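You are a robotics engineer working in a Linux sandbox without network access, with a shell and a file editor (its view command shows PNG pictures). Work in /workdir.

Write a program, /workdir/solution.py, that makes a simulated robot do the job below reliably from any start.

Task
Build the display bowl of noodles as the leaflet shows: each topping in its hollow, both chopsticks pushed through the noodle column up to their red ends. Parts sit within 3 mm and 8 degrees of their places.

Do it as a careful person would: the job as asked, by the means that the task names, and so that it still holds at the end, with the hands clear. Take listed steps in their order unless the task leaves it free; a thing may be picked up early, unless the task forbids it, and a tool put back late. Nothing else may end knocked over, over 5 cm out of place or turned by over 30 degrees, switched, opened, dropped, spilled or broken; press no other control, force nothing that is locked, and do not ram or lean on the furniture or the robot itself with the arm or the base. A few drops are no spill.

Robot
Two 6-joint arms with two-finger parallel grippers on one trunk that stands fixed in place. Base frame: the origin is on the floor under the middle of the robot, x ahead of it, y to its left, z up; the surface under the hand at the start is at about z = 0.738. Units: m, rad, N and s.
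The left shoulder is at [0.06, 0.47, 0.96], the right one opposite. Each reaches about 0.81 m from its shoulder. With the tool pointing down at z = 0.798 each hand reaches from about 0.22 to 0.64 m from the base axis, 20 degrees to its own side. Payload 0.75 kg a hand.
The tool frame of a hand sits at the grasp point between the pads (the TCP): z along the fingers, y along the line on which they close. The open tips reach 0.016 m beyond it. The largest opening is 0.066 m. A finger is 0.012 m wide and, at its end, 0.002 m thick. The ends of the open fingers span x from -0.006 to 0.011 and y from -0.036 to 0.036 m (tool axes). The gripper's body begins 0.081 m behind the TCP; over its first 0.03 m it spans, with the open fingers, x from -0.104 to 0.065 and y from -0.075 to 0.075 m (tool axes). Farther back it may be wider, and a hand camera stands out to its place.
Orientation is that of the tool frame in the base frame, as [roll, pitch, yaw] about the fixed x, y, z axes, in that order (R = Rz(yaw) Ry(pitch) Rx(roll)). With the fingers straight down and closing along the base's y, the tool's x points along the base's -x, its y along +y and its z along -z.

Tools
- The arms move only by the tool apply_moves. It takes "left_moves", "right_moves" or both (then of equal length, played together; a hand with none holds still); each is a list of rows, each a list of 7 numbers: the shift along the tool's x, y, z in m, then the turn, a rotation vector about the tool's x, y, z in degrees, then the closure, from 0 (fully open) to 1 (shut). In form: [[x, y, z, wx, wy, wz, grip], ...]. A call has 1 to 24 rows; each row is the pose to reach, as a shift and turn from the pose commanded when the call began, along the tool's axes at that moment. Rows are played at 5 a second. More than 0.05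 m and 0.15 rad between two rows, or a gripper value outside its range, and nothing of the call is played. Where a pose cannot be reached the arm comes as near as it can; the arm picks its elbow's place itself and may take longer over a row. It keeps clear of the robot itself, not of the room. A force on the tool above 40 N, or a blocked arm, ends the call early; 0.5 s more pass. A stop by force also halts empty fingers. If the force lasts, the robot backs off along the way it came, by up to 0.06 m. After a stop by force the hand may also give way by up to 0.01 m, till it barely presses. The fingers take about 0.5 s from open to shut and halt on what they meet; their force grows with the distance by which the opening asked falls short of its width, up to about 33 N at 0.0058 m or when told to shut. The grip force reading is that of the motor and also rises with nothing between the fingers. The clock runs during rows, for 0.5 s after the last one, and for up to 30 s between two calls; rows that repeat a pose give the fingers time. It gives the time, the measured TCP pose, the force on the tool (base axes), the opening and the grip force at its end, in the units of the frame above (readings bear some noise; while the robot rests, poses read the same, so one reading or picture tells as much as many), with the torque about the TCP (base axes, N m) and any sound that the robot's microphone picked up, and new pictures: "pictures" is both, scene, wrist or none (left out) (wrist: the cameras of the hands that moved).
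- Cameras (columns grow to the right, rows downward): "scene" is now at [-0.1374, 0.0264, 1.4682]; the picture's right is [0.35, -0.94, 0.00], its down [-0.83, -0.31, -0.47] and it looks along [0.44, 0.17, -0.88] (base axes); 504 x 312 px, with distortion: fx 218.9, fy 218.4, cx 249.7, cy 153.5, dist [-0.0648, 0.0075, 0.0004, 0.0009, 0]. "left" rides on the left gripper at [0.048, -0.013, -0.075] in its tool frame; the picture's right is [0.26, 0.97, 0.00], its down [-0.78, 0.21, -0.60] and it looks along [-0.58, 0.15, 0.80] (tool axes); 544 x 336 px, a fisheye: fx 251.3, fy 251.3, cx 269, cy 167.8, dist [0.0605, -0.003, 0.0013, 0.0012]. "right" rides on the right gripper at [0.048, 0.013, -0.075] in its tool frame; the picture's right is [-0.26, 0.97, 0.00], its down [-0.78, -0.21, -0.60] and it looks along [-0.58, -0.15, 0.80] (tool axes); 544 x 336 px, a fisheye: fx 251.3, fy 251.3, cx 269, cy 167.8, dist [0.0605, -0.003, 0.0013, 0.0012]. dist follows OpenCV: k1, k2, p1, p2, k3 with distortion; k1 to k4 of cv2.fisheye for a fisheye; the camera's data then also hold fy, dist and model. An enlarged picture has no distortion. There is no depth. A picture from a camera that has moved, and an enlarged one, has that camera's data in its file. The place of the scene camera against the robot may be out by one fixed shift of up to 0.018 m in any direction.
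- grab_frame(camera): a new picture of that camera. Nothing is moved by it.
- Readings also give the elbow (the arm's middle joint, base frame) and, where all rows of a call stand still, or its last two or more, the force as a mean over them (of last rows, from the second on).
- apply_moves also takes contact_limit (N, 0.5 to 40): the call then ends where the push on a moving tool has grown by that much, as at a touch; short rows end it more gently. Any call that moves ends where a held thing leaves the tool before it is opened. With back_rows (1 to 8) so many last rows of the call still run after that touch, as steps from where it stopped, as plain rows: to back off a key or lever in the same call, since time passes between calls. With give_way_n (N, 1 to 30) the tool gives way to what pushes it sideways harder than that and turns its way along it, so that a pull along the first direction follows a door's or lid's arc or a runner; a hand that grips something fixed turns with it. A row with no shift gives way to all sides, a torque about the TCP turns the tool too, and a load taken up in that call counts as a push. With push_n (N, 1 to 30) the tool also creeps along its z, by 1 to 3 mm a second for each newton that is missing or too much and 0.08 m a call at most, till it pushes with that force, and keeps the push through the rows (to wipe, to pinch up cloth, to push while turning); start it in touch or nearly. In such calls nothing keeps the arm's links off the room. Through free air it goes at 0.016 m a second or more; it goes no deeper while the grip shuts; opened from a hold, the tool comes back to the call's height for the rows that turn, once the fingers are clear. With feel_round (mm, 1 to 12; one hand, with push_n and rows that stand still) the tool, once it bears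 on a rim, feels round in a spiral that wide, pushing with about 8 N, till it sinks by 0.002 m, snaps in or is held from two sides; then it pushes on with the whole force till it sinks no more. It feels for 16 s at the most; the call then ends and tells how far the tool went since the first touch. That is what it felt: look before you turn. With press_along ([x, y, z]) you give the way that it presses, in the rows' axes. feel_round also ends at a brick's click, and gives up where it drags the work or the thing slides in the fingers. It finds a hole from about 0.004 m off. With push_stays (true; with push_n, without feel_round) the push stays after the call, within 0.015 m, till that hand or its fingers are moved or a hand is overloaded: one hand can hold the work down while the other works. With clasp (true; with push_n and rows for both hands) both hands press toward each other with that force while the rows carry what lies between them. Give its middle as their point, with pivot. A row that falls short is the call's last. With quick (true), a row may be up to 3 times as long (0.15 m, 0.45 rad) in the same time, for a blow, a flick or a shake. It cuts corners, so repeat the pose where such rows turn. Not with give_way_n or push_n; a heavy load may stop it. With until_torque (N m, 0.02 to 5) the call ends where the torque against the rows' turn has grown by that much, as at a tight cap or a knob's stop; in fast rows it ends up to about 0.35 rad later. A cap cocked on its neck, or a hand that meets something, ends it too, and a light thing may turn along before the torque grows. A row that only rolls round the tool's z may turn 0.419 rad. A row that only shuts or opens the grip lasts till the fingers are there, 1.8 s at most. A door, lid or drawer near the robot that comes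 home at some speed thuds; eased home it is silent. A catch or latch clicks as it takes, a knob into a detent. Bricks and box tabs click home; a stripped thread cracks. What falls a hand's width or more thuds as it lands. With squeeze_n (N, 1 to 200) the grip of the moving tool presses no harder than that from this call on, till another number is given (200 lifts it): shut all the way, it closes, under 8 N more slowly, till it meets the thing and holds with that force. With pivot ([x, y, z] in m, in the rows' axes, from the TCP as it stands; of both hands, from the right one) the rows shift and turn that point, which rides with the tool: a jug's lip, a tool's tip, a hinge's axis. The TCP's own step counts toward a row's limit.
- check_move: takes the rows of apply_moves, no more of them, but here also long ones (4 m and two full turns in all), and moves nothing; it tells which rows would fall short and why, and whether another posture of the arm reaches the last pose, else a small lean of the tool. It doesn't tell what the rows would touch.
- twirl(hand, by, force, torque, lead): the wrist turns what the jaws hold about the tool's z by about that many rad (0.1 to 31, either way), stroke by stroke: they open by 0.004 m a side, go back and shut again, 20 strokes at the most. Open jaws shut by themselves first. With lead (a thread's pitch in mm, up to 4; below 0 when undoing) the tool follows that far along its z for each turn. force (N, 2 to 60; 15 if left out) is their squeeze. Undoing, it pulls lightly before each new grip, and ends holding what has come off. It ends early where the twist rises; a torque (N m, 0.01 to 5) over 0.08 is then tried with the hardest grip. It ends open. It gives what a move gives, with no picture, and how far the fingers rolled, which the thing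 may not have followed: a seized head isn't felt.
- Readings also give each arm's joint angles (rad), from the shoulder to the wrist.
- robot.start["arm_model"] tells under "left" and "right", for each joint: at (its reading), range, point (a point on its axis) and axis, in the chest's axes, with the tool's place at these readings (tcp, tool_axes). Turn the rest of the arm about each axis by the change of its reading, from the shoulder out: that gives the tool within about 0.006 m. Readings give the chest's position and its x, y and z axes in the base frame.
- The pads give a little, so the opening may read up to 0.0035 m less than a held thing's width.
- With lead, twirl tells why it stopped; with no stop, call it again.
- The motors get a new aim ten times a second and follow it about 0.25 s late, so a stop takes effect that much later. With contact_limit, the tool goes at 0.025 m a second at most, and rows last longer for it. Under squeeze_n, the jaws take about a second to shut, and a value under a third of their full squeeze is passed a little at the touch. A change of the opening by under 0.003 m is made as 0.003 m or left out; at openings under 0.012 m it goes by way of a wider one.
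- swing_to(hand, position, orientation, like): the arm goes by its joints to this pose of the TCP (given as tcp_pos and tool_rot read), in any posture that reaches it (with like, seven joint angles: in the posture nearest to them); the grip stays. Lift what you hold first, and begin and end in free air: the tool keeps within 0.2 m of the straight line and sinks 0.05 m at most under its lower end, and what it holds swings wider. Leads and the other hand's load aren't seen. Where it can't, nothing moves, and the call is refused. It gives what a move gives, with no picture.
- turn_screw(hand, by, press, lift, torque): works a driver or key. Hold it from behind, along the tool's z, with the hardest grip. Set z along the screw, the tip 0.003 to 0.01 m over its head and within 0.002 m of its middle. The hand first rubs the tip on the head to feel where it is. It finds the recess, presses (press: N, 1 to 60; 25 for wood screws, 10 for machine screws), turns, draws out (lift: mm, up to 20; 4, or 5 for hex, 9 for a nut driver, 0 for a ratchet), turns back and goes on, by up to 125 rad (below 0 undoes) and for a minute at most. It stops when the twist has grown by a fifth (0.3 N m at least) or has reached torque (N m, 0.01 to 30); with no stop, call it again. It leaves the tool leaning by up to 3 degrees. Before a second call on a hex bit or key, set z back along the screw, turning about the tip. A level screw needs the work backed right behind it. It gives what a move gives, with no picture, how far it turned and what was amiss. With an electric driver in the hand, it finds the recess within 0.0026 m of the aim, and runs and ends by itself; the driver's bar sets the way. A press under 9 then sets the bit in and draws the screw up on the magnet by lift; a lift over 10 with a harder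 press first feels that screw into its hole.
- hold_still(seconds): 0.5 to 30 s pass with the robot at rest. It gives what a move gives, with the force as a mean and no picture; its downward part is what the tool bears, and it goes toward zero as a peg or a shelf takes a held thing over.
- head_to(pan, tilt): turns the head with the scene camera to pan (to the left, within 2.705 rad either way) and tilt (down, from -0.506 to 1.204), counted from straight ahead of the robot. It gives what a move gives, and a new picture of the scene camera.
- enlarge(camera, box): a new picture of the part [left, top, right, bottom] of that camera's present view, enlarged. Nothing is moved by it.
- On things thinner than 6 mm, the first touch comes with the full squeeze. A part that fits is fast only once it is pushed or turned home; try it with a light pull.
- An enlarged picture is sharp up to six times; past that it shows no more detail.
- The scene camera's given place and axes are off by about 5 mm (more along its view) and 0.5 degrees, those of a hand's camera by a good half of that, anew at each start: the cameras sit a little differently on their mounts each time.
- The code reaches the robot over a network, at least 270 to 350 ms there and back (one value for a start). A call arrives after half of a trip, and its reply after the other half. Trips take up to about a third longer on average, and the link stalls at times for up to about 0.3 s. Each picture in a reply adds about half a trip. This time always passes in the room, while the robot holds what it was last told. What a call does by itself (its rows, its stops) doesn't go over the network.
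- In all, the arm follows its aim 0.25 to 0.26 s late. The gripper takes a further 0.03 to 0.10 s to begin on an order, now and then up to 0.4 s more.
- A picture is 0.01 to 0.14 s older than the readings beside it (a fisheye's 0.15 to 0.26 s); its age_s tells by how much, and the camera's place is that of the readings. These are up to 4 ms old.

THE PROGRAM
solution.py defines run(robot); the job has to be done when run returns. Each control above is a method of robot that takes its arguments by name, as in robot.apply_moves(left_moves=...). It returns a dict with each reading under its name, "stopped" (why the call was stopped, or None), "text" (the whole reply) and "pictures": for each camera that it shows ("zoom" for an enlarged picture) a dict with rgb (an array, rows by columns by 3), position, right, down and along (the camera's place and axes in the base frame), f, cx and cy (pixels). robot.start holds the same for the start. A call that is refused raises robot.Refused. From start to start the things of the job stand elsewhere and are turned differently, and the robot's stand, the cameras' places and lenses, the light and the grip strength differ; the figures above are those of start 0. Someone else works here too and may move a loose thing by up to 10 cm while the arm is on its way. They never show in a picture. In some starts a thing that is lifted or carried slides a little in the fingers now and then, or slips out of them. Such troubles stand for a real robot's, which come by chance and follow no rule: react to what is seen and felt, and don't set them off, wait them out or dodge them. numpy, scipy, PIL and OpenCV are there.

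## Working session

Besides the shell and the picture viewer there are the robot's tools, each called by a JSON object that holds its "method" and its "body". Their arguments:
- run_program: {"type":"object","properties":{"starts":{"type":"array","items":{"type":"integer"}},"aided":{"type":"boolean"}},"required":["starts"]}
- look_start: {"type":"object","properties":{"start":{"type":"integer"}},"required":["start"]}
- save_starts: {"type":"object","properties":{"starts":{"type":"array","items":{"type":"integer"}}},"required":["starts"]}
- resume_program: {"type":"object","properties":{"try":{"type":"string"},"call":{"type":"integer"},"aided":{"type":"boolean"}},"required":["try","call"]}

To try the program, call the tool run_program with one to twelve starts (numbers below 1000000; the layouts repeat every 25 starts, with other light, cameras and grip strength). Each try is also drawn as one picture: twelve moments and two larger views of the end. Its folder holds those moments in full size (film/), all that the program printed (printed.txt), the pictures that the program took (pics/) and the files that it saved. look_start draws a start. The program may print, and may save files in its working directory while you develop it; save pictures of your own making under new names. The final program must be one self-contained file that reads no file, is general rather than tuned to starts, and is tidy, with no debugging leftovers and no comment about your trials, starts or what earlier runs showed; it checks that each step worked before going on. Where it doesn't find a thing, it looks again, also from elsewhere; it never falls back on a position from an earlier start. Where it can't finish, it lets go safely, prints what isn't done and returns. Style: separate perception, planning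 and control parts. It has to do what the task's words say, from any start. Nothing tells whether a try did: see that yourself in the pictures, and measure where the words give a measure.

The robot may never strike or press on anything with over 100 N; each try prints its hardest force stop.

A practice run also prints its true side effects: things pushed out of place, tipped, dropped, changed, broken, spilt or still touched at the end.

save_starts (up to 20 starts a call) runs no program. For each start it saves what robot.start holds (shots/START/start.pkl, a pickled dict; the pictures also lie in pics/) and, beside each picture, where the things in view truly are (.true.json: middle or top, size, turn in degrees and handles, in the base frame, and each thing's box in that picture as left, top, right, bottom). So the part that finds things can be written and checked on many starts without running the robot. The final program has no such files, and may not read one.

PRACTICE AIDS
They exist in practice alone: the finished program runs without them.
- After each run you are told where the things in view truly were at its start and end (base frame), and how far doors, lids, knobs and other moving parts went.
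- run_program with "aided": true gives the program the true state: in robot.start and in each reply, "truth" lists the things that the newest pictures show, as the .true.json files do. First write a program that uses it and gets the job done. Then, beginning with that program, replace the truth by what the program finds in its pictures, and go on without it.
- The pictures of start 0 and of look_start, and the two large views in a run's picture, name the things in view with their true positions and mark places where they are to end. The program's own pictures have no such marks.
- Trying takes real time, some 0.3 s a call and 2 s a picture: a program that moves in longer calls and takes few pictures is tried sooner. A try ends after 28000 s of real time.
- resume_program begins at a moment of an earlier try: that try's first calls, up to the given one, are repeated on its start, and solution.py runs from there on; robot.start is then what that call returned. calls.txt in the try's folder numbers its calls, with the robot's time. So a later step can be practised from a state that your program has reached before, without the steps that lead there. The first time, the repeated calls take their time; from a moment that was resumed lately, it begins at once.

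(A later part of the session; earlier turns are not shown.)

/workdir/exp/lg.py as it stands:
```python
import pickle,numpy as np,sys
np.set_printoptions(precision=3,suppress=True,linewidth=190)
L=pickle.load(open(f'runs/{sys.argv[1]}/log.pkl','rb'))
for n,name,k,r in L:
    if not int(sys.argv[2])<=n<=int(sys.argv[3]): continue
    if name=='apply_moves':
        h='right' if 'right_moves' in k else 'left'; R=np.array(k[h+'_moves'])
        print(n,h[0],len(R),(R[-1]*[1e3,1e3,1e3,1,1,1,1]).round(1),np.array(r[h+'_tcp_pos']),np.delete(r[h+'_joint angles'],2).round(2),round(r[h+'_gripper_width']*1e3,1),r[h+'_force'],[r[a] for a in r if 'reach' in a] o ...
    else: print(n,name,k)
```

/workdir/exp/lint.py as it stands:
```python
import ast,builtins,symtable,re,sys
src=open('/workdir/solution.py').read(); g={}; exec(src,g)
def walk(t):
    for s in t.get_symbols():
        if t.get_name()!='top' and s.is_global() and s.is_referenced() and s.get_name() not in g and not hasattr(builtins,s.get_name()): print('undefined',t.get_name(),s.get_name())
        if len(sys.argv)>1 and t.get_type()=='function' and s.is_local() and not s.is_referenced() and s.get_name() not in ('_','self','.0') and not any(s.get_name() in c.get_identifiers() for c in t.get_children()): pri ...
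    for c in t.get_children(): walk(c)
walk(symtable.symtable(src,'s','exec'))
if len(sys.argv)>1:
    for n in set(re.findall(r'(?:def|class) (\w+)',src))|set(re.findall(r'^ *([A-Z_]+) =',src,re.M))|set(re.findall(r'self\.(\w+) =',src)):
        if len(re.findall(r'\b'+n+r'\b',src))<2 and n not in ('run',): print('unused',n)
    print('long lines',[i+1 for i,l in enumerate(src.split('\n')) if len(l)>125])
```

```bash
cd /workdir && cat src/55_hands.py src/60_job.py src/90_run.py
```

```text
# ======================================================================================
# Control: both hands, guided by their cameras
# ======================================================================================

STILL_BOWL_ERROR = [0.6 * MM] * 3 + [0.2 * DEG] * 3
BOWL_ERROR = [2 * MM, 2 * MM, 0.6 * MM, 0.2 * DEG, 0.2 * DEG, 1 * DEG]
PART_ERROR = [2 * MM, 2 * MM, 2 * MM, 1.5 * DEG, 1.5 * DEG, 1e3]


class Hands:
    """Takes, puts down and seats parts, and keeps the scene and the arms' models up to date."""

    def __init__(self, robot):
        self.arms = {side: Arm(robot, side) for side in SIDES}
        self.models = {side: arm.model for side, arm in self.arms.items()}
        self.eyes = {side: HandEye(robot, arm) for side, arm in self.arms.items()}
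        self.head = Head(robot)
        self.scene = self.head.first_look()
        self.calibration = Calibration(self.models, self.head.pose[:3, 3])
        self.side = SIDES[0]
        self.held = self.origin = None

    @property
    def arm(self):
        return self.arms[self.side]

    @property
    def eye(self):
        return self.eyes[self.side]

    @property
    def part(self):
        """The pose of the held part."""
        return self.arm.tool @ self.held.pose

    def carrying(self, pose):
        """The tool's pose at which the held part has a pose."""
        return pose @ inverse(self.held.pose)

    def use(self, side):
        """Goes on with a hand, once the other one is out of the way."""
        if side != self.side:
            self.park()
        self.side = side

    def park(self):
        if not self.arm.parked:
            self.travel(park_pose(self.side), 25 * MM)
            self.arm.parked = True

    def travel(self, goal, margin=14 * MM):
        """Takes the hand over all obstacles to a goal."""
        arm, size = self.arm, round(self.arm.opening / MM)
        points = [hand_points(self.side, size), fingertip_points(size)[::5]]
        if self.held is not None:
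            points.append(moved(self.held.pose, self.held.kind.shape.skin))
        arm.follow(travel_path(arm.model, arm.joints, goal, table_relief(self.scene, margin), np.vstack(points), margin + 10 * MM))

    def calibrate(self, side):
        """Looks at the bowl from several sides to learn an arm's errors."""
        self.use(side)
        self.calibration.forget(side)
        eye, scene, bowl = self.eye, self.scene, self.scene.bowl
        fingers_found, sightings = False, 0
        for goal in varied_viewpoints(self.arm.model, table_relief(scene, 35 * MM), bowl[:3, 3], 8):
            self.travel(goal, 45 * MM)
            fingers_found = fingers_found or eye.find_fingers()
            view = eye.look(moved(bowl, at_height(ring(NOODLE_RADIUS), 0)))
            fit = eye.find_bowl(view, self.head.noodles, scene, 25 * MM if sightings else 45 * MM)
            if fit is not None:
                self.sight(view, fit.pose, bowl, STILL_BOWL_ERROR)
                sightings += 1
            if fingers_found and sightings >= 4:
                break
        else:
            raise Trouble(f'the {side} camera does not show the bowl and the fingers')
        self.park()
        self.head.find_bowl(scene)
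        if apart(bowl, scene.bowl, NOODLE_RADIUS) > 2 * MM:
            raise Trouble('the bowl has moved')

    def sight(self, view, seen, known, error):
        """Lets a sighting improve the arm's model; gives what was seen as the new model has it."""
        sighting = self.eye.sighting(view, seen, known, error)
        self.calibration.add(sighting)
        view.pose = self.arm.model.camera(sighting.joints)
        return view.pose @ sighting.in_camera

    def look_over(self, target):
        """Brings the hand that sees a target best to where it does; tells whether a hand can."""
        relief = table_relief(self.scene, 25 * MM)
        views = [(costs[0], side, tools[0]) for side in SIDES
                 for tools, costs in [viewpoints(self.models[side], relief, target, 60 * MM)] if len(tools)]
        if views:
            _, side, tool = min(views, key=lambda each: each[0])
            self.use(side)
            self.arm.open_to(FULL_OPENING)
            self.travel(tool, 30 * MM)
        return bool(views)

    def inspect(self, target):
        """Looks from near what lies on the table around a target."""
        scene = self.scene
        if self.look_over(target):
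            view = self.eye.look(target + at_height(ring(0.13), 0))
            with suppress(Trouble):
                update_scene(scene, TableMap(view, scene.table, scene.top, scene.solids()), from_near=True)

    def approach(self, transfer):
        """Brings a hand over a part and finds exactly where the part stands."""
        self.use(transfer.side)
        thing = transfer.thing
        self.arm.open_to(transfer.opening)
        self.travel(shifted(transfer.grasp, UP * thing.kind.hover))
        view = self.eye.look(bounds(thing.kind.shape, thing.pose, 14 * MM))
        fit = self.eye.find_standing(view, thing, self.scene, 16 * MM)
        if fit.support < 0.5:
            self.scene.loose.remove(thing)
            self.scene.mistaken.append(thing)
            raise Trouble(f'the {thing.kind.name} is not where it was')
        seen = self.sight(view, fit.pose, thing.pose, PART_ERROR)
        thing.pose = flat_pose(*seen[:2, 3], (seen[2, 3] + thing.pose[2, 3]) / 2, yaw_of(seen))

    def pick(self, transfer):
        """Takes hold of the part that the hand is over."""
        arm, thing, grasp = self.arm, transfer.thing, transfer.grasp
        above = shifted(grasp, UP * (thing.kind.hover - 12 * MM))
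        arm.open_to(transfer.opening)
        if length(turn_vector(grasp @ inverse(arm.tool))) > 15 * DEG:
            self.travel(above)
        arm.settle(above, PAD, 2 * MM, 15 * MM)
        arm.line([grasp], 0.3)
        if length(moved(arm.tool, PAD) - moved(grasp, PAD)) > 6 * MM:
            raise Trouble(f'the fingers met something at the {thing.kind.name}')
        arm.settle(grasp, PAD, 1.2 * MM, 1.5 * MM, 3)
        short = (inverse(grasp) @ arm.tool)[:3, 3] * [1, 0, 1]
        arm.shut()
        if abs(arm.opening - transfer.hold.width + 1 * MM) > min(3 * MM, transfer.hold.width / 2):
            raise Trouble(f'the fingers did not get the {thing.kind.name}')
        self.scene.loose.remove(thing)
        self.held, self.origin = Thing(thing.kind, inverse(transfer.hold.tool @ pose_of(short))), thing.pose

    def look_at_held(self, *around):
        """A view of the part in the fingers, and of some points around it."""
        kind = self.held.kind
        near = np.minimum(kind.shape.corners, [kind.grip_at[0] + 50 * MM, np.inf, kind.grip_at[1] + 12 * MM])
        return self.eye.look(np.vstack([moved(self.part, box_corners(near.min(0) - 5 * MM, near.max(0) + 5 * MM)), *around]))

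    def find_held(self, views):
        """Notes how the part sits in the fingers."""
        part = Thing(self.held.kind, self.part)
        fit = self.eye.find_held(views, part.kind, part.pose, 4 * MM, self.scene.screen(part))
        if fit.support < 0.35:
            raise Trouble(f'the {part.kind.name} does not show in the fingers')
        self.held.pose = inverse(self.arm.tool) @ fit.pose

    def bowl_in(self, view, things):
        """The bowl's pose as a view of the hand's camera, or else a wider one, shows it past some things."""
        fit = self.eye.find_bowl(view, self.head.noodles, self.scene, 3.5 * MM, things, True)
        if fit is None:
            view = self.eye.look(moved(self.scene.bowl, at_height(ring(NOODLE_RADIUS), 0)))
        for reach in (3.5 * MM, 10 * MM, 30 * MM):
            fit = fit or self.eye.find_bowl(view, self.head.noodles, self.scene, reach, things, True)
        if fit is None:
            raise Trouble('the bowl is not where it was')
        return fit.pose

    def surface_around(self, pose):
        return np.r_[pose[:2, 3], self.scene.bowl[2, 3]] + at_height(ring(55 * MM), 0)

    def let_go(self):
        """Opens the fingers and lifts them clear; gives the part as it was left."""
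        arm, kind = self.arm, self.held.kind
        arm.relax()
        thing, self.held = Thing(kind, self.part), None
        arm.open_to(release_opening(arm.opening + 1 * MM))
        arm.line([shifted(arm.tool, UP * (kind.hover - 5 * MM))])
        return thing

    def put_down(self, goal):
        self.travel(self.carrying(shifted(goal, UP * 20 * MM)))
        with suppress(Trouble):
            self.find_held([self.look_at_held()])
        self.arm.settle(self.carrying(shifted(goal, UP * 16 * MM)), self.held.pose[:3, 3], 1 * MM, 3 * MM, 3)
        self.arm.line([self.carrying(shifted(goal, UP * z * MM)) for z in (6, -3)], 0.2, False)
        thing = self.let_go()
        thing.pose = shifted(goal, (thing.pose - goal)[:3, 3] * [1, 1, 0])
        self.scene.loose.append(thing)

    def free(self):
        """Puts back what the hand still holds, and parks it with its fingers open."""
        arm = self.arm
        arm.relax()
        if self.held and arm.opening > 1.5 * MM:
            with suppress(Trouble):
                self.put_down(self.origin)
        self.held = None
        if arm.grip == 1:
            arm.open_to(release_opening(arm.opening + 4 * MM))
        self.park()

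    def look_at_hollow(self, seat):
        """Finds the held part and the bowl under it; gives the pose of the hollow's mouth."""
        scene = self.scene
        view = self.look_at_held(self.surface_around(self.part))
        self.find_held([view])
        bowl = self.bowl_in(view, [Thing(seat.kind, self.part)])
        if apart(bowl, scene.bowl, NOODLE_RADIUS) < 3 * MM:
            bowl = self.sight(view, bowl, scene.bowl, BOWL_ERROR)
        else:
            scene.move_bowl(bowl)
        return replace(scene, bowl=bowl).host_of(seat) @ seat.mouth

    def feel_edge(self, mouth):
        """Sets the held part on the edge of its hollow; gives the mouth, moved along the line of sight to that height."""
        arm, edge = self.arm, mouth @ pose_of(np.array([3.5, 3.5, 0]) * MM)
        arm.line([self.carrying(shifted(edge, UP * 7 * MM))], 0.3)
        arm.press([self.carrying(shifted(edge, UP * z * MM)) for z in (4, 1, -1.5, -3.5, -3.5)])
        height, sight = (self.part - mouth)[2, 3], (arm.model.camera(arm.joints) - self.part)[:3, 3]
        arm.line([self.carrying(shifted(edge, UP * 8 * MM))], 0.3)
        return shifted(mouth, sight / max(sight[2], 0.6 * length(sight)) * np.clip(height, -1 * MM, 4 * MM))

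    def enter(self, seat, mouth, attempt):
        """Tries to work the held part into a hollow's mouth; tells whether it sank."""
        arm = self.arm
        outward = unit((mouth[:3, 3] - SHOULDER[self.side]) * [1, 1, 0]) @ mouth[:3, :3]
        first, *others = [self.carrying(mouth @ pose) for pose in entry_poses(seat, outward, attempt)]
        arm.line([first], 0.3)
        arm.settle(first, self.held.pose[:3, 3], 0.8 * MM, 1.5 * MM, 3)
        arm.press(others)
        return (inverse(mouth) @ self.part)[2, 3] < (-2.5 if attempt else -3.8) * MM

    def insert(self, seat, goal):
        """Puts the held part into its hollow, and lets go."""
        arm = self.arm
        turned = inverse(self.scene.host_of(seat) @ seat.home) @ goal
        self.travel(self.carrying(shifted(goal, UP * (seat.depth + 22 * MM))))
        for attempt in range(6):
            mouth = self.look_at_hollow(seat) @ turned
            if attempt:
                mouth = self.feel_edge(mouth)
            if self.enter(seat, mouth, attempt):
                break
            arm.line([shifted(arm.tool, UP * 12 * MM)])
        else:
            raise Trouble(f'the {seat.kind.name} does not go in')
        if seat.depth > 6 * MM:
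            arm.line([self.carrying(mouth @ pose_of(-UP * (seat.depth + 5 * MM)))], 0.1, False)
        self.let_go()
        self.confirm(seat, self.scene.host_of(seat) @ seat.home @ turned)

    def look_in_bowl(self, thing):
        """A view of a thing in the bowl, with the camera placed by the noodles that it shows."""
        view = self.eye.look(np.vstack([bounds(thing.kind.shape, thing.pose, 5 * MM), self.surface_around(thing.pose)]))
        view.pose = self.scene.bowl @ inverse(self.bowl_in(view, [])) @ view.pose
        return view

    def confirm(self, seat, home):
        """Looks from two sides whether a part sits in its hollow; notes how it sits or else where it lies."""
        scene, arm = self.scene, self.arm
        thing = Thing(seat.kind, home)
        scene.seated.pop(seat, None)
        scene.loose.append(thing)
        views = [self.look_in_bowl(thing)]
        self.travel(second_viewpoint(arm.model, table_relief(scene, 10 * MM), arm.tool, thing.middle), 8 * MM)
        views.append(self.look_in_bowl(thing))
        fit = find_seated(views, seat, home, scene.screen(thing)).unless(find_askew(views, thing, scene.screen(thing)))
        thing.pose = fit.pose
        if fit.support < 0.45 or not seat.holds(inverse(home) @ fit.pose):
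            raise Trouble(f'the {seat.kind.name} does not sit in its hollow')
        scene.loose.remove(thing)
        scene.seated[seat] = inverse(scene.bowl) @ fit.pose

    def watch_column(self, seat):
        """The head's view of the column and a chopstick, and the column's pose in it."""
        arm, scene = self.arm, self.scene
        sticks = [Thing(CHOPSTICK, self.part)] if self.held else []
        points = [bounds(COLUMN.shape, scene.host_of(seat), 8 * MM), bounds(CHOPSTICK.shape, scene.host_of(seat) @ seat.home, 12 * MM)]
        view = self.head.look(np.vstack(points), [(solid, arm.tool) for solid in fingers(arm.opening) + hand_body(self.side)])
        if not self.head.track_bowl(view, scene, scene.bowl, 15 * MM, sticks):
            raise Trouble('the bowl is not where it was')
        scene.seated[SOCKET] = inverse(scene.bowl) @ find_column(view, scene, sticks)
        return view, scene.host_of(seat)

    def look_at_hole(self, seat):
        """Finds the held chopstick and its hole, which the fingers hide from the hand's camera but not from the head.

        Gives the column's home and its pose, both as the hand has them.
        """
        near = self.look_at_held()
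        bowl = self.bowl_in(near, [Thing(CHOPSTICK, self.part)])
        far, column = self.watch_column(seat)
        change = bowl @ inverse(self.scene.bowl)
        far.pose = change @ far.pose
        self.find_held([near, far])
        return bowl @ SOCKET.home, change @ column

    def feed(self, seat):
        """Works the held chopstick into its hole and on through it, with a look after each step."""
        arm, deepest, stalls = self.arm, -np.inf, 0
        while stalls < 9:
            home, column = self.look_at_hole(seat)
            depth = seat.depth_of(inverse(column) @ self.part)
            if depth > seat.depth - 0.8 * MM:
                return
            deepest, stalls = max(depth, deepest), (stalls + 1) * (depth < deepest + 2 * MM)
            if depth < 1.5 * MM:
                for pose, slack in zip(probing_poses(seat, inverse(home) @ column, stalls), (2 * MM, 1 * MM)):
                    arm.line([self.carrying(home @ pose)], 0.2)
                    arm.settle(self.carrying(home @ pose), moved(self.held.pose, seat.lead), 1.2 * slack, slack)
            else:
                arm.line([self.carrying(home @ pose) for pose in threading_poses(seat, depth, stalls)], 0.12, False)
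        raise Trouble('the chopstick does not go in')

    def thread(self, seat):
        """Pushes the held chopstick through the column and lets go, unless the hole would not bear it."""
        column = self.scene.host_of(seat)
        if not is_threaded(seat, column, self.part):
            self.travel(self.carrying(column @ seat.at(-25 * MM)))
            self.arm.line([self.carrying(column @ seat.at(-8 * MM))], 0.3)
        try:
            self.feed(seat)
        except Trouble:
            if seat.depth_of(inverse(self.scene.host_of(seat)) @ self.part) < 25 * MM:
                self.arm.line([self.carrying(self.part @ pose_of(seat.way * 40 * MM))], 0.12, False)
                raise
        self.let_go()
        self.park()
        self.confirm_threaded(seat)

    def confirm_threaded(self, seat):
        """Looks whether a chopstick is in up to its red end; notes how it sits or else where it lies."""
        scene = self.scene
        view, column = self.watch_column(seat)
        scene.seated.pop(seat, None)
        fit = find_threaded(view, scene, column @ seat.home)
        if fit.support < 0.45:
            raise Trouble('the chopstick is not in the column')
        if seat.depth_of(inverse(column) @ fit.pose) < seat.depth - 1.3 * MM:
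            scene.loose.append(Thing(CHOPSTICK, fit.pose))
            raise Trouble('the chopstick is not in up to its red end')
        scene.seated[seat] = inverse(scene.bowl) @ fit.pose

    def check_seats(self):
        """Looks whether the parts still sit in their places: with the head, and in doubt with a hand."""
        scene = self.scene
        self.park()
        view, doubtful = self.head.find_bowl(scene), []
        for seat in [seat for seat in SEATS if seat in scene.seated]:
            if seat.kind is CHOPSTICK:
                self.confirm_threaded(seat)
            elif not shows_seated(view, scene, seat):
                doubtful.append(seat)
        for seat in doubtful:
            home = scene.host_of(seat) @ seat.home
            if self.look_over(moved(home, seat.kind.shape.middle)):
                self.confirm(seat, home @ seat.turn_of(inverse(home) @ scene.bowl @ scene.seated[seat]))

    def drag(self, stroke):
        """Takes the bowl by its rim and draws it along a stroke."""
        self.use(stroke.side)
        arm, tools = self.arm, stroke.poses @ stroke.tool
        arm.open_to(RIM_OPENING)
        self.travel(shifted(tools[0], UP * 35 * MM))
        arm.line([tools[0]], 0.3)
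        if not arm.settle(tools[0], PAD, 2.5 * MM, 2 * MM, 3):
            raise Trouble('the fingers met something at the rim')
        arm.shut()
        if abs(arm.opening - RIM_WIDTH) > 5 * MM:
            raise Trouble('the fingers did not get the rim')
        self.scene.move_bowl(stroke.poses[-1])
        arm.line(tools[1:], 0.45, False)
        arm.relax()
        arm.open_to(RIM_OPENING)
        arm.line([shifted(arm.tool, UP * 35 * MM)])
# ======================================================================================
# The job
# ======================================================================================

class Job:
    """Goes through the leaflet's steps, and sorts out what goes wrong on the way."""
    PATIENCE = 6

    def __init__(self, robot):
        self.hands = Hands(robot)
        self.scene = self.hands.scene
        self.in_doubt = True
        self.bowl_brought_to = None

    def planner(self):
        return Planner(self.scene, self.hands.models)

    def build(self):
        for side in SIDES:
            self.persist(self.hands.calibrate, side)
        self.persist(self.search, KINDS)
        for _ in range(3 * len(SEATS)):
            if self.persist(self.advance):
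                return
        raise Trouble('the parts do not stay in their places')

    def persist(self, action, *arguments):
        """Tries an action until it works, and takes stock after each trouble."""
        for left in reversed(range(self.PATIENCE)):
            try:
                if self.in_doubt:
                    self.take_stock()
                return action(*arguments)
            except Trouble as trouble:
                if not left:
                    raise
                print(f'Looking again: {trouble}.')
                self.scene.mishaps.append(self.hands.arm.tool)
                self.in_doubt = True

    def take_stock(self):
        self.hands.free()
        self.hands.head.survey(self.scene)
        self.in_doubt = False

    def advance(self):
        """Brings the bowl nearer, seats one more part or, with none left, checks them all; tells whether the job is done."""
        if not self.scene.open_seats():
            self.hands.check_seats()
            return True
        if self.bowl_brought_to is None or apart(self.scene.bowl, self.bowl_brought_to, NOODLE_RADIUS) > 25 * MM:
            self.bowl_brought_to = None if self.bring_bowl() else self.scene.bowl
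            return False
        seat = next_seat(self.scene, self.hands.models)
        if seat is SOCKET:
            self.hands.check_seats()
        self.fill(seat)
        return False

    def search(self, kinds):
        """Looks with the hands where the head could not see, while things of some kinds are missing."""
        scene = self.scene
        for _ in range(12):
            if not any(scene.missing(kind) > 0 for kind in kinds) or not len(scene.unseen):
                return
            near = length(scene.unseen[:, None] - scene.unseen) < 70 * MM
            near = near[(near @ np.where(inside_by(scene.top, scene.unseen) > 0, 1, 0.3)).argmax()]
            target, scene.unseen = scene.unseen[near].mean(0), scene.unseen[~near]
            self.hands.inspect(target)

    def bring_bowl(self):
        """Clears a part from the bowl's way, or else draws the bowl a stroke nearer; tells whether it did either."""
        scene, hands = self.scene, self.hands
        goal = bowl_goal(scene)
        if bowl_misses(scene.bowl, goal) < 1:
            return False
        scene.bowl_way = list(np.linspace(scene.bowl[:2, 3], goal, 5))
        for thing in in_bowls_way(scene, goal):
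            for way in self.planner().transfers(thing, [])[:1]:
                self.move(way, [])
                return True
        scene.bowl_way = []
        stroke = next_stroke(scene, hands.models, goal)
        if stroke:
            hands.drag(stroke)
            hands.park()
            hands.head.find_bowl(scene)
        return stroke is not None

    def fill(self, seat):
        for _ in range(4):
            self.search([seat.kind])
            transfer = self.planner().best_transfer(seat)
            if transfer is None:
                raise Trouble(f'no hand can bring a {seat.kind.name} to its place')
            self.move(transfer, [seat])
            if seat in self.scene.seated:
                return
        raise Trouble(f'no hold of the {seat.kind.name} suits its place')

    def move(self, transfer, seats):
        """Carries out a transfer, which is planned anew once the hand has seen the part from near."""
        hands = self.hands
        hands.approach(transfer)
        ways = self.planner().transfers(transfer.thing, seats, [transfer.side])
        if not ways:
            raise Trouble(f'the {transfer.thing.kind.name} cannot be taken as it lies')
        back = inverse(hands.arm.tool)
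        transfer = min(ways, key=lambda way: way.cost + length(turn_vector(back @ way.grasp)))
        hands.pick(transfer)
        if transfer.seat is None:
            hands.put_down(transfer.goal)
        elif transfer.seat.kind is CHOPSTICK:
            hands.thread(transfer.seat)
        else:
            hands.insert(transfer.seat, transfer.goal)
def run(robot):
    job = None
    try:
        job = Job(robot)
        job.build()
        print('Done: all parts sit in their places.')
    except (Trouble, robot.Refused) as trouble:
        left = ', '.join(seat.kind.name for seat in (job.scene.open_seats() if job else SEATS))
        print(f'Stopped: {trouble}.')
        print(f'Not done: {left or "the last check"}.')
    finally:
        if job:
            with suppress(Trouble):
                job.hands.free()
```

```bash
cd /workdir && cat src/50_arm.py; cat exp/x4.py exp/dev.py build_exp.sh
```

```text
# ======================================================================================
# Control: one arm
# ======================================================================================

def lag(side, joints, ways):
    """How far the joints stay from their aim after moving the given ways, each from -1 to 1."""
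    lever = weight_levers(side, joints)[..., 1:2]
    sag = np.array([0, 2, 8, 0, 0, 0]) + lever * [0, 51.5, 0, 0, 0, 0]
    friction = np.array([3, 5, 7, 4, 4, 4]) + lever * [0, 23.5, 0, 0, 0, 0]
    return (sag - ways * friction) / 1000


def park_pose(side):
    return tool_pose([0.25, -0.55 * MIRROR[side], 1.05], 0)


class Arm:
    """Moves an arm along paths of joint angles, ahead of its friction and sag."""
    ROW_SHIFT, ROW_TURN, ROWS = 40 * MM, 0.13, 24

    def __init__(self, robot, side):
        self.robot, self.side = robot, side
        self.model = ArmModel(side, inverse(read_tool(robot.start, side)) @ told_pose(robot.start['pictures'][side]))
        self.grip = 0.0
        self.ways = np.zeros(6)
        self.read(robot.start)
        self.aim = self.wish = self.joints
        pose = park_pose(side)
        try:
            self.read(robot.swing_to(hand=side, position=pose[:3, 3].tolist(),
                                     orientation=Rotation.from_matrix(pose[:3, :3]).as_euler('xyz').tolist()))
            self.aim, self.wish = backward(side, pose), self.joints
        except robot.Refused:
            self.line([pose], 1.0)
        self.parked = True

    def read(self, reply):
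        self.reply = reply
        self.joints = backward(self.side, read_tool(reply, self.side))
        self.opening = reply[self.side + '_gripper_width']

    @property
    def tool(self):
        return self.model.tool(self.joints)

    def rows(self, aims):
        steps = inverse(forward(self.side, self.aim)) @ forward(self.side, aims)
        return np.c_[steps[:, :3, 3], turn_vector(steps) / DEG, np.full(len(aims), self.grip)].tolist()

    def play(self, aims):
        """Plays aims for the joints as rows; gives what cut them short, if anything did."""
        try:
            reply = self.robot.apply_moves(**{self.side + '_moves': self.rows(np.array(aims))}, pictures='none')
        except self.robot.Refused as refusal:
            raise Halt(str(refusal)) from refusal
        self.read(reply)
        self.aim = aims[-1]
        cut = reply['stopped'] or next((key for key in reply if 'out of reach' in key), None)
        if cut:
            self.aim = self.wish = self.joints
            self.ways = np.zeros(6)
        return cut

    def follow(self, path, speed=1.0, free=True):
        """Moves along a path; in free air, where the joints come to rest tells where their aim is."""
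        self.parked = False
        path = np.vstack([self.joints if free else self.wish, path])
        tools = forward(self.side, path)
        steps = inverse(tools[:-1]) @ tools[1:]
        sizes = np.maximum(length(steps[:, :3, 3]) / (self.ROW_SHIFT - 8 * MM), length(turn_vector(steps)) / self.ROW_TURN)
        run = np.r_[0, np.cumsum(sizes / speed + 1e-9)]
        ends = np.linspace(0, run[-1], int(run[-1] / (self.ROWS - 5)) + 2)
        for begin, end in zip(ends, ends[1:]):
            count = int(np.ceil(end - begin)) + 2 * (end - begin > 0.5)
            pace = np.minimum(np.minimum(np.arange(count) + 1, count - np.arange(count)), 2.5)
            marks = np.r_[begin, begin + (end - begin) * np.cumsum(pace) / pace.sum()]
            self.trace(np.array([np.interp(marks, run, angles) for angles in path.T]).T)
        if free:
            self.aim = self.aim + 0.8 * (self.joints - self.wish) * (np.abs(self.ways) == 1)

    def trace(self, points):
        """Moves from the first of some joint angles through the others, one to a row."""
        aims = []
        for before, point in zip(points, points[1:]):
            self.ways = np.clip(self.ways + (point - before) / 0.0008, -1, 1)
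            aims.append(point - lag(self.side, point, self.ways))
        self.wish = points[-1]
        aims = self.spaced(aims)
        for first in range(0, len(aims), self.ROWS):
            cut = self.play(aims[first:first + self.ROWS])
            if cut:
                raise Halt(cut)

    def spaced(self, aims):
        """Aims with more of them put in where two lie too far apart for a row."""
        spaced = [self.aim]
        for aim in aims:
            step = step_between(*forward(self.side, [spaced[-1], aim]))
            count = int(max(length(step[:3]) / 0.048, length(step[3:]) / 0.145)) + 1
            spaced += list(np.linspace(spaced[-1], aim, count + 1)[1:])
        return spaced[1:]

    def line(self, goals, speed=0.5, free=True):
        """Moves the tool in straight lines through goals."""
        goals = [self.tool if free else self.model.tool(self.wish)] + list(goals)
        tools = [blend(a, b, share) for a, b in zip(goals, goals[1:]) for share in np.linspace(0, 1, 9)[1:]]
        self.follow(self.model.joints(np.array(tools)), speed, free)

    def settle(self, goal, point, across=0.5 * MM, height=1.5 * MM, tries=4):
        """Brings a point that rides with the tool to where the goal has it.

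        The wrist makes the last correction across, as its steps are the finest.
        """
        for _ in range(tries):
            miss = moved(goal, point) - moved(self.tool, point)
            if length(miss[:2]) < across and abs(miss[2]) < height:
                return True
            joints = self.model.joints(goal)
            if abs(miss[2]) < height and length(miss[:2]) < 3 * MM:
                joints = self.by_wrist(goal, point)
            self.follow([np.where(np.abs(joints - self.joints) > 0.001, joints, self.joints)])
        return False

    def by_wrist(self, goal, point):
        """The joint angles at which the wrist alone has brought a point over its place."""
        def misses(wrist):
            tool = self.model.tool(np.r_[self.joints[:3], wrist])
            return np.r_[(moved(tool, point) - moved(goal, point))[:2] / MM, turn_vector(tool @ inverse(goal)) / (2 * DEG)]

        return np.r_[self.joints[:3], least_squares(misses, self.joints[3:]).x]

    def press(self, goals):
        """Aims the tool at goals, one to a row, while it may touch something."""
        self.trace(np.vstack([self.wish, self.model.joints(np.array(goals))]))

    def relax(self):
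        """Takes the aim back to where the joints are."""
        self.wish, self.ways = self.joints, np.zeros(6)
        self.play(self.spaced([self.wish - lag(self.side, self.wish, self.ways)]))

    def open_to(self, opening):
        grip = float(np.clip(1 - opening / FULL_OPENING, 0, 1))
        if abs(grip - self.grip) > 0.03:
            self.grip = grip
            self.play([self.aim] * 2)

    def shut(self):
        self.grip = 1.0
        self.play([self.aim] * 3)
def experiment(robot):
    final_run(robot)


import pickle, time, traceback, os
np.set_printoptions(precision=2, suppress=True, linewidth=170)
U6 = np.r_[[1e3] * 3, [1 / DEG] * 3]
ALL = {k.name: k for k in KINDS + (RACK, REST, LEAFLET)}


class Rec:
    def __init__(s, robot):
        s.r = robot; s.start = robot.start; s.Refused = robot.Refused; s.log = []; s.real = {}; s.n = 0; s.t = 0; s.truth = robot.start.get('truth', [])
    def __getattr__(s, n):
        def f(**k):
            s.n += 1; t0 = time.time(); r = getattr(s.r, n)(**k); e = s.real.setdefault(n + k.get('camera', ''), [0, 0]); e[0] += 1; e[1] += time.time() - t0; s.t = r.get('time', s.t)
            if r.get('truth'): s.truth = r['truth']
            s.log.append((s.n, n, k, {a: b for a, b in r.items() if a not in ('pictures',)})); return r
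        return f
    def save(s): pickle.dump(s.log, open('log.pkl', 'wb'))


class Pk(pickle.Pickler):
    def persistent_id(s, o):
        if isinstance(o, Kind): return ('kind', o.name)
        if isinstance(o, Seat): return ('seat', SEATS.index(o))
        if isinstance(o, Rec): return ('robot', 0)
        if isinstance(o, type) and o.__module__ == Kind.__module__: return ('class', o.__name__)


def dump(o, path):
    with open(path, 'wb') as f: Pk(f).dump(o)


def undump(path, robot=None):
    class Un(pickle.Unpickler):
        def persistent_load(s, p): return {'kind': lambda: ALL[p[1]], 'seat': lambda: SEATS[p[1]], 'robot': lambda: robot, 'class': lambda: globals()[p[1]]}[p[0]]()
    return Un(open(path, 'rb')).load()


REC = [None]
def snap(job, *more):
    dump((REC[0].n, job, more), f'snap{REC[0].n}.pkl')


def drawn(view, items, name):
    im = np.ascontiguousarray(view.rgb[..., ::-1]).clip(0, 255).astype(np.uint8)
    for shape, pose in items:
        for p in view.project(moved(pose, shown_points(view, shape, pose, 200 if shape is not BOWL else 600)[0])):
            cv2.circle(im, (int(round(p[0])), int(round(p[1]))), 1, (255, 255, 0), -1)
    cv2.imwrite(f'v{REC[0].n:04d}_{name}.jpg', im)


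def spy(cls, name, after):
    old = getattr(cls, name)
    def new(self, *a, **k):
        r = old(self, *a, **k); after(r, self, *a, **k); return r
    setattr(cls, name, new)


def _light(view):
    v = View.__new__(View); v.__dict__.update(view.__dict__); v._smooth = {}; v._edges = {}; return v


def say(*a): print(f'[{REC[0].n}]', *a)
def keep(name, *o): dump(o, f'd{REC[0].n:04d}_{name}.pkl')
def r1(v): return '(' + ' '.join(f'{x:.1f}' for x in v) + ')'
def _standing(r, eye, view, thing, scene, reach):
    say(f'  standing {thing.kind.name} {r.support:.2f}', r1(step_between(thing.pose, r.pose) * U6)); drawn(view, [(thing.kind.shape, r.pose)], 'stand')
    keep('stand', _light(view), thing, scene, reach)
def _held(r, eye, views, kind, pose, reach, hidden=None):
    say(f'  held {r.support:.2f}', r1(step_between(pose, r.pose) * U6), 'sd', r1(np.sqrt(np.diag(r.spread)) * U6))
    for k, view in enumerate(views): drawn(view, [(kind.shape, r.pose)], f'held{k}')
    keep('held', [_light(v) for v in views], kind, pose, reach, eye.arm.tool)
def _bowl(r, eye, view, noodles, scene, reach, held=(), level=False):
    say('  bowl', r and (r.support, r1(step_between(scene.bowl, r.pose) * U6)))
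    if not r or r.support < 20: drawn(view, [(BOWL, r.pose if r else scene.bowl)], 'bowl'); keep('bowl', _light(view), scene, reach, held)
_fs, _fa = find_seated, find_askew
def find_seated(views, seat, home, hidden):
    r = _fs(views, seat, home, hidden); say(f'  seated {seat.kind.name} {r.support:.2f}', r1(step_between(home, r.pose) * U6))
    for k, view in enumerate(views): drawn(view, [(seat.kind.shape, r.pose)], f'seated{k}')
    keep('seated', [_light(v) for v in views], seat, home); return r
def find_askew(views, thing, hidden):
    r = _fa(views, thing, hidden); say(f'  askew {r.support:.2f}', r1(step_between(thing.pose, r.pose) * U6)); return r
spy(HandEye, 'find_standing', _standing); spy(HandEye, 'find_held', _held); spy(HandEye, 'find_bowl', _bowl)
spy(HandEye, 'find_fingers', lambda r, eye: say('  fingers', r, eye.arm.model.mount[:3, 3] * 1e3))
spy(Head, 'find_bowl', lambda r, h, sc, *a: say('  head bowl', sc.bowl[:2, 3] * 1e3, round(yaw_of(sc.bowl) / DEG, 1)))
spy(Hands, 'pick', lambda r, h, t: say('  picked', t.thing.kind.name, f'w {h.arm.opening * 1e3:.1f} cost {t.cost:.1f} pitch {np.arcsin(t.hold.tool[2, 0]) / DEG:.0f} bank {np.arcsin(t.bank[2, 1]) / DEG:.0f}', t.seat and SEATS.index(t.seat)))
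spy(Hands, 'enter', lambda r, h, seat, mouth, k: say('  enter', k, r, r1(step_between(mouth, h.part) * U6), h.arm.reply[h.side + '_force']))
def _hole(r, h, s):
    home, column = r; m = inverse(column @ s.mouth) @ h.part; d = s.depth_of(inverse(column) @ h.part); p = np.array([-s.depth + max(d - .018, 0), 0, 0])
    say(f'  HOLE depth {d * 1e3:.1f} off', r1(moved(m, p)[1:] * 1e3), 'angles', r1(turn_vector(m) / DEG), 'lag', r1(step_between(h.arm.model.tool(h.arm.wish) @ h.held.pose, h.part) * U6))
spy(Hands, 'look_at_hole', _hole)
def _watch(r, h, s):
    say('  column', r1(h.scene.bowl[:2, 3] * 1e3), r1(step_between(h.scene.bowl @ SOCKET.home, r[1]) * U6), h.arm.reply[h.side + '_force'])
    drawn(r[0], [(COLUMN.shape, r[1])] + ([(CHOPSTICK.shape, h.part)] if h.held else []), 'column'); keep('column', _light(r[0]), h.scene, h.held and h.part)
spy(Hands, 'watch_column', _watch)
_ft = find_threaded
def find_threaded(view, scene, home):
    r = _ft(view, scene, home); say(f'  threaded {r.support:.2f}', r1(step_between(home, r.pose) * U6)); drawn(view, [(CHOPSTICK.shape, r.pose)], 'threaded'); return r
spy(Arm, 'play', lambda r, arm, *a, **k: r and say('  CUT', r))
_update = update_scene
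def update_scene(scene, chart, **k):
    keep('chart', _light(chart.view), scene); _update(scene, chart, **k); say('  missing', [k.name for k in TONES if scene.missing(k)], len(scene.unseen))
    drawn(chart.view, [(t.kind.shape, t.pose) for t in scene.loose], 'chart')


def before(cls, name, first):
    old = getattr(cls, name)
    def new(self, *a, **k):
        first(self, *a, **k); return old(self, *a, **k)
    setattr(cls, name, new)


def _move(job, t, seats):
    say('MOVE', t.thing.kind.name, t.side, r1(t.thing.pose[:2, 3] * 1e3), [SEATS.index(s) for s in seats], f't={REC[0].t}'); snap(job, t, seats)
before(Job, 'move', _move)
before(Job, 'take_stock', lambda job: snap(job))
before(Hands, 'inspect', lambda h, t: say('INSPECT', t))
before(Hands, 'drag', lambda h, s: say('DRAG', s.side, s.poses[-1][:2, 3] * 1e3, round(yaw_of(s.poses[-1]) / DEG, 1)))
before(Hands, 'let_go', lambda h: say('  let go', r1((inverse(h.scene.bowl) @ h.part)[:3, 3] * 1e3), h.arm.reply[h.side + '_force']))


final_run = run
def run(robot):
    import sys, contextlib
    REC[0] = r = Rec(robot); t0 = time.time()
    with open('trace.txt', 'w') as f, contextlib.redirect_stdout(f):
        try: experiment(r)
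        except Exception: traceback.print_exc(-3, file=f, chain=False)
        finally: r.save(); print('real', {k: (v[0], round(v[1])) for k, v in r.real.items()}, 'cpu', round(time.process_time()))
    print(''.join([l[:110].rstrip() + '; ' for l in open('trace.txt') if l.startswith(('Looking', 'Stopped', 'Traceback', 'Not done', 'Done'))][-6:]), f'calls {r.n} t {r.t} real {time.time() - t0:.0f}')
spy(Hands, 'feel_edge', lambda r, h, m: say('  edge', r1((r - m)[:3, 3] * 1e3)))
#!/bin/sh
cd /workdir; python3 - "$1" <<'PY'
import glob,sys
fs=sorted(glob.glob('src/[0-9]*.py'))+(['exp/dev.py','exp/%s.py'%sys.argv[1]] if sys.argv[1] else [])
open('solution.py','w').write('\n\n\n'.join(open(f).read().strip('\n') for f in fs)+'\n')
PY
python3 -c "exec(open('solution.py').read())"
python3 exp/lint.py
```

```bash
cd /workdir && grep -n -i -E "trouble|halt|again|left the" runs/027_start38/trace.txt | head -20; head -c 1500 runs/027_start38/printed.txt
```

```text
108:[272]   CUT stopped in row 7 (left hand): the held thing left the tool; the commanded pose is now the measured one
109:Looking again: stopped in row 7 (left hand): the held thing left the tool; the commanded pose is now the measured one.
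169:Looking again: no hand can bring a egg half to its place.
196:Looking again: no hand can bring a egg half to its place.
223:Looking again: no hand can bring a egg half to its place.
250:Looking again: no hand can bring a egg half to its place.
277:Looking again: no hand can bring a egg half to its place.
Looking again: no hand can bring a egg half to its place.; Looking again: no hand can bring a egg half to its place.; Looking again: no hand can bring a egg half to its place.; Looking again: no hand can bring a egg half to its place.; Stopped: no hand can bring a egg half to its place.; Not done: egg half, sweetcorn, spring onion, mushroom, seaweed sheet, seaweed sheet, noodle column, butter cub;  calls 636 t 1537.1 real 1989
```

```bash
cd /workdir && sed -n 100,114p runs/027_start38/trace.txt; python3 exp/lg.py 027_start38 266 276; for s in 0 1 2 3 4 6 7 8 9 12 19; do echo == $s; grep -E "threaded|Looking|CUT" runs/027_start$s/trace.txt | cut -c1-150; done
```

```text
[259]   let go (81.5 -31.0 -5.1) [11.8, -18.8, -1.6]
[263]   bowl (92, '(0.2 -0.3 -0.3 -0.0 -0.1 0.0)')
[265]   bowl (102, '(0.4 -0.2 -0.2 -0.1 0.0 0.1)')
[265]   seated egg half 0.86 (-0.7 0.1 -0.3 0.0 -0.0 0.1)
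[265]   askew 0.87 (-0.6 0.0 -0.4 -0.1 -0.1 0.1)
[265] MOVE egg half left (607.6 253.4) [4] t=546.7
[268]   standing egg half 0.87 (0.1 -0.3 0.4 0.2 -0.3 -4.3)
[271]   picked egg half w 35.2 cost 0.5 pitch -10 bank 0 4
[272]   CUT stopped in row 7 (left hand): the held thing left the tool; the commanded pose is now the measured one
Looking again: stopped in row 7 (left hand): the held thing left the tool; the commanded pose is now the measured one.
[277]   head bowl [340.94  16.23] -84.2
[284]   missing ['egg half'] 933
[284] MOVE pork slice left (406.1 285.0) [6] t=572.2
[287]   standing pork slice 0.85 (-0.1 0.2 0.4 -0.1 0.3 -1.7)
[289]   picked pork slice w 48.1 cost 0.0 pitch -0 bank 0 6
266 l 2 [0.  0.  0.  0.  0.  0.  0.2] [ 0.32  -0.046  0.857] [ 1.17  0.72  1.18 -0.23  1.    2.44] 51.8 [0.2, -1.8, 0.0]  
267 l 17 [-410.6 -124.8   99.5  -10.9    7.    89.8    0.2] [0.616 0.264 0.798] [ 0.35  0.96  0.9   0.02  1.16 -0.06] 51.8 [-12.5, 4.8, 2.4]  
268 enlarge {'camera': 'left', 'box': [195, 0, 375, 180]}
269 l 7 [ 4.3  1.  39.3  0.8 -0.5  4.1  0.2] [0.619 0.263 0.76 ] [ 0.34  1.03  0.9   0.04  1.07 -0.15] 51.8 [2.4, -1.4, 4.6]  
270 l 1 [ -6.6   0.1 -16.5  -0.2  -1.5  -0.7   0.2] [0.617 0.264 0.757] [ 0.34  1.03  0.92  0.04  1.06 -0.14] 51.8 [23.5, -7.0, -7.2]  
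271 l 3 [ 0. -0.  0.  0.  0.  0.  1.] [0.617 0.264 0.757] [ 0.34  1.02  0.92  0.04  1.06 -0.14] 35.2 [17.7, -6.8, 0.6]  
272 l 19 [ 157.5 -410.1  -96.7  -14.7    1.3  -63.9    1. ] [0.562 0.168 0.858] [ 0.54  0.9   0.82 -0.    1.34  0.31] 0.0 [10.5, -6.1, 0.4]  stopped in row 7 (left hand): the held thing left the tool; the commanded pose is now the measured one
273 l 1 [ -5.5  -1.7 -17.    0.6  -1.8  -0.    1. ] [0.563 0.168 0.863] [ 0.54  0.89  0.82 -0.    1.34  0.31] 0.0 [17.2, -10.7, -3.3]  
274 l 2 [0.  0.  0.  0.  0.  0.  0.8] [0.562 0.169 0.863] [ 0.54  0.89  0.82 -0.    1.34  0.31] 12.9 [-1.3, -0.6, -0.1]  
275 l 21 [ 357.5  299.4 -218.3   -0.     7.1  -11.     0.8] [0.267 0.551 1.042] [-0.42 -0.43  2.05  0.05  1.55 -0.46] 12.9 [7.5, 2.7, 2.5]  
276 grab_frame {'camera': 'scene'}
== 0
[518]   threaded 0.88 (0.1 -0.0 -0.5 0.2 1.6 0.6)
[559]   threaded 0.86 (0.1 -0.2 -0.4 0.0 1.5 1.0)
[562]   threaded 0.87 (0.1 -0.1 -0.6 -0.1 1.6 0.6)
[563]   threaded 0.84 (0.2 -0.1 -0.3 0.1 1.5 1.3)
== 1
Looking again: the spring onion is not where it was.
[520]   threaded 0.83 (0.0 -0.3 -0.3 0.1 1.5 0.1)
[562]   threaded 0.76 (0.5 0.2 -0.9 0.1 1.7 0.2)
[565]   threaded 0.77 (-0.0 -0.5 -0.3 -0.1 1.5 -0.2)
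[566]   threaded 0.76 (0.5 0.1 -0.6 0.1 1.6 0.4)
== 2
[432]   threaded 0.87 (-0.1 -0.1 -0.2 0.0 1.5 0.5)
[472]   threaded 0.87 (-0.2 -0.1 -0.2 0.0 1.5 0.5)
[475]   threaded 0.86 (-0.1 0.3 -0.8 -0.2 1.6 0.6)
[476]   threaded 0.82 (-0.0 -0.1 -0.2 -0.0 1.5 0.4)
== 3
Looking again: the seaweed sheet is not where it was.
Looking again: the fingers met something at the seaweed sheet.
[545]   threaded 0.84 (0.2 -0.2 -0.4 0.1 1.5 0.6)
[586]   threaded 0.85 (0.0 -0.2 -0.2 0.1 1.5 0.5)
[589]   threaded 0.86 (0.2 0.3 -0.6 -0.1 1.6 0.7)
[590]   threaded 0.85 (0.1 0.0 -0.5 0.1 1.6 0.5)
== 4
Looking again: the fingers met something at the noodle column.
[562]   threaded 0.84 (0.1 -0.2 -0.3 0.0 1.5 0.4)
[599]   threaded 0.86 (0.1 0.1 -0.8 0.0 1.6 0.2)
[602]   threaded 0.78 (0.2 -0.3 -0.3 -0.2 1.5 0.2)
[603]   threaded 0.85 (0.1 -0.3 -0.3 0.0 1.5 0.1)
== 6
Looking again: the fingers met something at the rim.
Looking again: the fingers did not get the pork slice.
[512]   threaded 0.87 (-0.4 -0.5 -0.4 0.1 1.5 0.1)
[551]   threaded 0.83 (-0.2 -0.5 -0.3 0.1 1.5 -0.2)
[554]   threaded 0.88 (-0.3 -0.5 -0.4 -0.2 1.6 -0.2)
[555]   threaded 0.84 (-0.2 -0.4 -0.4 0.0 1.5 -0.0)
== 7
[299]   CUT stopped in row 7 (left hand): the held thing left the tool; the commanded pose is now the measured one
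Looking again: stopped in row 7 (left hand): the held thing left the tool; the commanded pose is now the measured one.
[375]   CUT stopped in row 6 (right hand): the held thing left the tool; the commanded pose is now the measured one
Looking again: stopped in row 6 (right hand): the held thing left the tool; the commanded pose is now the measured one.
[587]   threaded 0.89 (0.1 -0.0 -0.3 0.1 1.6 0.7)
[624]   threaded 0.85 (0.1 -0.1 -0.4 0.0 1.5 0.8)
[627]   threaded 0.87 (0.2 -0.3 -0.3 -0.2 1.5 0.6)
[628]   threaded 0.84 (0.1 -0.1 -0.4 0.0 1.5 0.8)
== 8
Looking again: the fingers met something at the noodle column.
[491]   threaded 0.89 (-0.3 -0.3 -0.3 0.0 1.5 0.6)
[531]   threaded 0.85 (-0.2 -0.2 -0.3 0.0 1.5 0.2)
[534]   threaded 0.83 (0.5 -0.3 -0.3 -0.0 1.5 0.6)
[535]   threaded 0.87 (-0.1 -0.1 -0.2 0.1 1.5 0.3)
== 9
Looking again: the egg half is not where it was.
[518]   threaded 0.83 (0.2 -0.2 -0.2 0.1 1.5 0.5)
[579]   threaded 0.87 (0.4 0.3 -0.4 0.2 1.5 2.2)
[582]   threaded 0.85 (0.8 -0.7 -0.5 -0.0 1.5 -0.3)
[583]   threaded 0.87 (0.4 0.2 -0.3 0.2 1.5 2.3)
== 12
Looking again: the noodle column does not go in.
[583]   threaded 0.87 (0.2 -0.1 -0.3 0.1 1.6 0.6)
[616]   threaded 0.83 (0.2 -0.0 -0.3 0.1 1.5 0.6)
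[619]   threaded 0.87 (0.1 -0.2 -0.3 -0.2 1.5 0.5)
[620]   threaded 0.83 (0.2 -0.1 -0.3 0.1 1.5 0.6)
== 19
[170]   CUT right hand out of reach, approached as far as the arm can
Looking again: right hand out of reach, approached as far as the arm can.
[301]   CUT stopped in row 5 (left hand): the held thing left the tool; the commanded pose is now the measured one
Looking again: stopped in row 5 (left hand): the held thing left the tool; the commanded pose is now the measured one.
Looking again: the pork slice is not where it was.
[680]   threaded 0.86 (-0.2 -0.7 -0.6 0.1 1.5 0.1)
[756]   threaded 0.85 (0.2 -0.0 -0.7 0.1 1.6 -0.0)
[759]   threaded 0.87 (-0.0 -0.2 -0.5 -0.3 1.6 0.0)
[760]   threaded 0.85 (0.1 -0.1 -0.6 0.1 1.6 -0.1)
```

```bash
cd /workdir
for s in 4 8 3 6 12 19; do echo "=== $s"; grep -n -B4 -A1 -E "Looking" runs/027_start$s/trace.txt | cut -c1-150; done
```

```text
=== 4
222-[471]   seated bamboo shoot 0.80 (-0.3 -0.3 0.1 -0.0 -0.0 -0.0)
223-[471]   askew 0.82 (-0.1 -0.6 -0.0 -1.4 -0.7 0.0)
224-[471] MOVE noodle column right (391.8 -195.1) [14] t=971.8
225-[475]   standing noodle column 0.84 (-0.3 0.6 -1.1 0.0 0.0 -0.0)
226:Looking again: the fingers met something at the noodle column.
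227-[481]   head bowl [359.73  25.12] -79.7
=== 8
208-[404]   seated bamboo shoot 0.75 (-0.5 -0.4 -0.1 -0.0 -0.0 -0.2)
209-[404]   askew 0.76 (-0.7 -1.6 0.3 -11.3 0.5 -0.6)
210-[404] MOVE noodle column right (600.3 -184.2) [14] t=767.1
211-[410]   standing noodle column 0.72 (-0.0 3.0 -1.9 0.6 0.3 2.8)
212:Looking again: the fingers met something at the noodle column.
213-[416]   head bowl [340.38  30.74] -71.4
=== 3
194-[420]   seated seaweed sheet 0.86 (-0.1 -0.4 0.5 -2.9 -0.1 0.3)
195-[420]   askew 0.85 (-0.0 -0.5 0.8 -3.0 -0.2 0.3)
196-[420] MOVE seaweed sheet left (615.9 233.3) [13] t=864.6
197-[423]   standing seaweed sheet 0.47 (-0.1 -8.2 1.1 0.0 0.0 2.7)
198:Looking again: the seaweed sheet is not where it was.
199-[427]   head bowl [372.51  24.4 ] -83.4
200-[435]   missing [] 1134
201-[435] MOVE seaweed sheet left (626.9 232.7) [13] t=878.7
202-[437]   standing seaweed sheet 0.77 (-2.1 2.7 0.0 2.5 0.8 -2.9)
203:Looking again: the fingers met something at the seaweed sheet.
204-[445]   head bowl [372.57  24.33] -83.4
=== 6
21-[71]   picked bamboo shoot w 14.0 cost 5.0 pitch -0 bank 0 None
22-[73]   held 0.89 (1.4 0.2 -0.2 0.9 -1.9 -0.1) sd (0.1 0.1 0.3 0.3 0.4 0.2)
23-[76]   let go (-159.2 266.0 -72.6) [-0.8, -1.2, 4.9]
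24-[79] DRAG left [370.59  31.32] -79.6
25:Looking again: the fingers met something at the rim.
26-[90]   head bowl [505.96 -10.76] 0.4
--
94-[239]   seated egg half 0.88 (0.4 -0.5 -0.2 0.1 0.1 0.4)
95-[239]   askew 0.89 (0.2 -0.5 -0.3 0.2 0.8 0.0)
96-[239] MOVE pork slice left (463.4 240.3) [6] t=481.2
97-[242]   standing pork slice 0.87 (1.1 0.7 0.0 0.0 -0.1 -0.1)
98:Looking again: the fingers did not get the pork slice.
99-[250]   head bowl [385.36  36.8 ] -73.7
=== 12
245-[497]   held 0.84 (-0.1 0.0 -0.0 0.0 0.0 0.0) sd (0.5 0.2 0.2 0.2 0.5 0.1)
246-[497]   bowl (47, '(-0.2 0.8 -0.9 -0.1 0.0 0.0)')
247-[500]   edge (0.1 0.1 1.1)
248-[502]   enter 5 False (1.8 -2.2 -0.4 -0.6 -0.6 -0.0) [-11.5, -15.1, 3.8]
249:Looking again: the noodle column does not go in.
250-[506]   held 0.96 (0.7 0.1 -0.1 0.0 -0.3 -0.1) sd (0.8 0.2 0.3 0.2 0.8 0.1)
=== 19
51-[162]   picked bamboo shoot w 38.9 cost 8.1 pitch 40 bank 0 2
52-[165]   held 0.84 (-0.0 -0.5 0.3 -0.9 -0.3 0.4) sd (0.2 0.1 0.4 0.8 0.4 0.5)
53-[165]   bowl (116, '(-0.3 0.1 -0.1 0.0 -0.2 -0.2)')
54-[170]   CUT right hand out of reach, approached as far as the arm can
55:Looking again: right hand out of reach, approached as far as the arm can.
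56-[174]   held 0.85 (-0.1 0.1 -0.5 1.1 0.4 -0.1) sd (0.2 0.1 0.3 0.7 0.3 0.4)
--
115-[294] MOVE pork slice left (240.1 385.4) [8] t=607.6
116-[297]   standing pork slice 0.88 (-2.1 -0.4 0.1 -0.3 -0.2 1.5)
117-[300]   picked pork slice w 48.3 cost 0.6 pitch 10 bank 0 8
118-[301]   CUT stopped in row 5 (left hand): the held thing left the tool; the commanded pose is now the measured one
119:Looking again: stopped in row 5 (left hand): the held thing left the tool; the commanded pose is now the measured one.
120-[306]   head bowl [338.81 106.77] -75.6
121-[314]   missing [] 967
122-[314] MOVE pork slice left (255.2 403.2) [8] t=628.3
123-[317]   standing pork slice 0.05 (-5.4 16.6 0.0 0.0 -0.0 162.0)
124:Looking again: the pork slice is not where it was.
125-[321]   head bowl [338.79 106.76] -75.6
```

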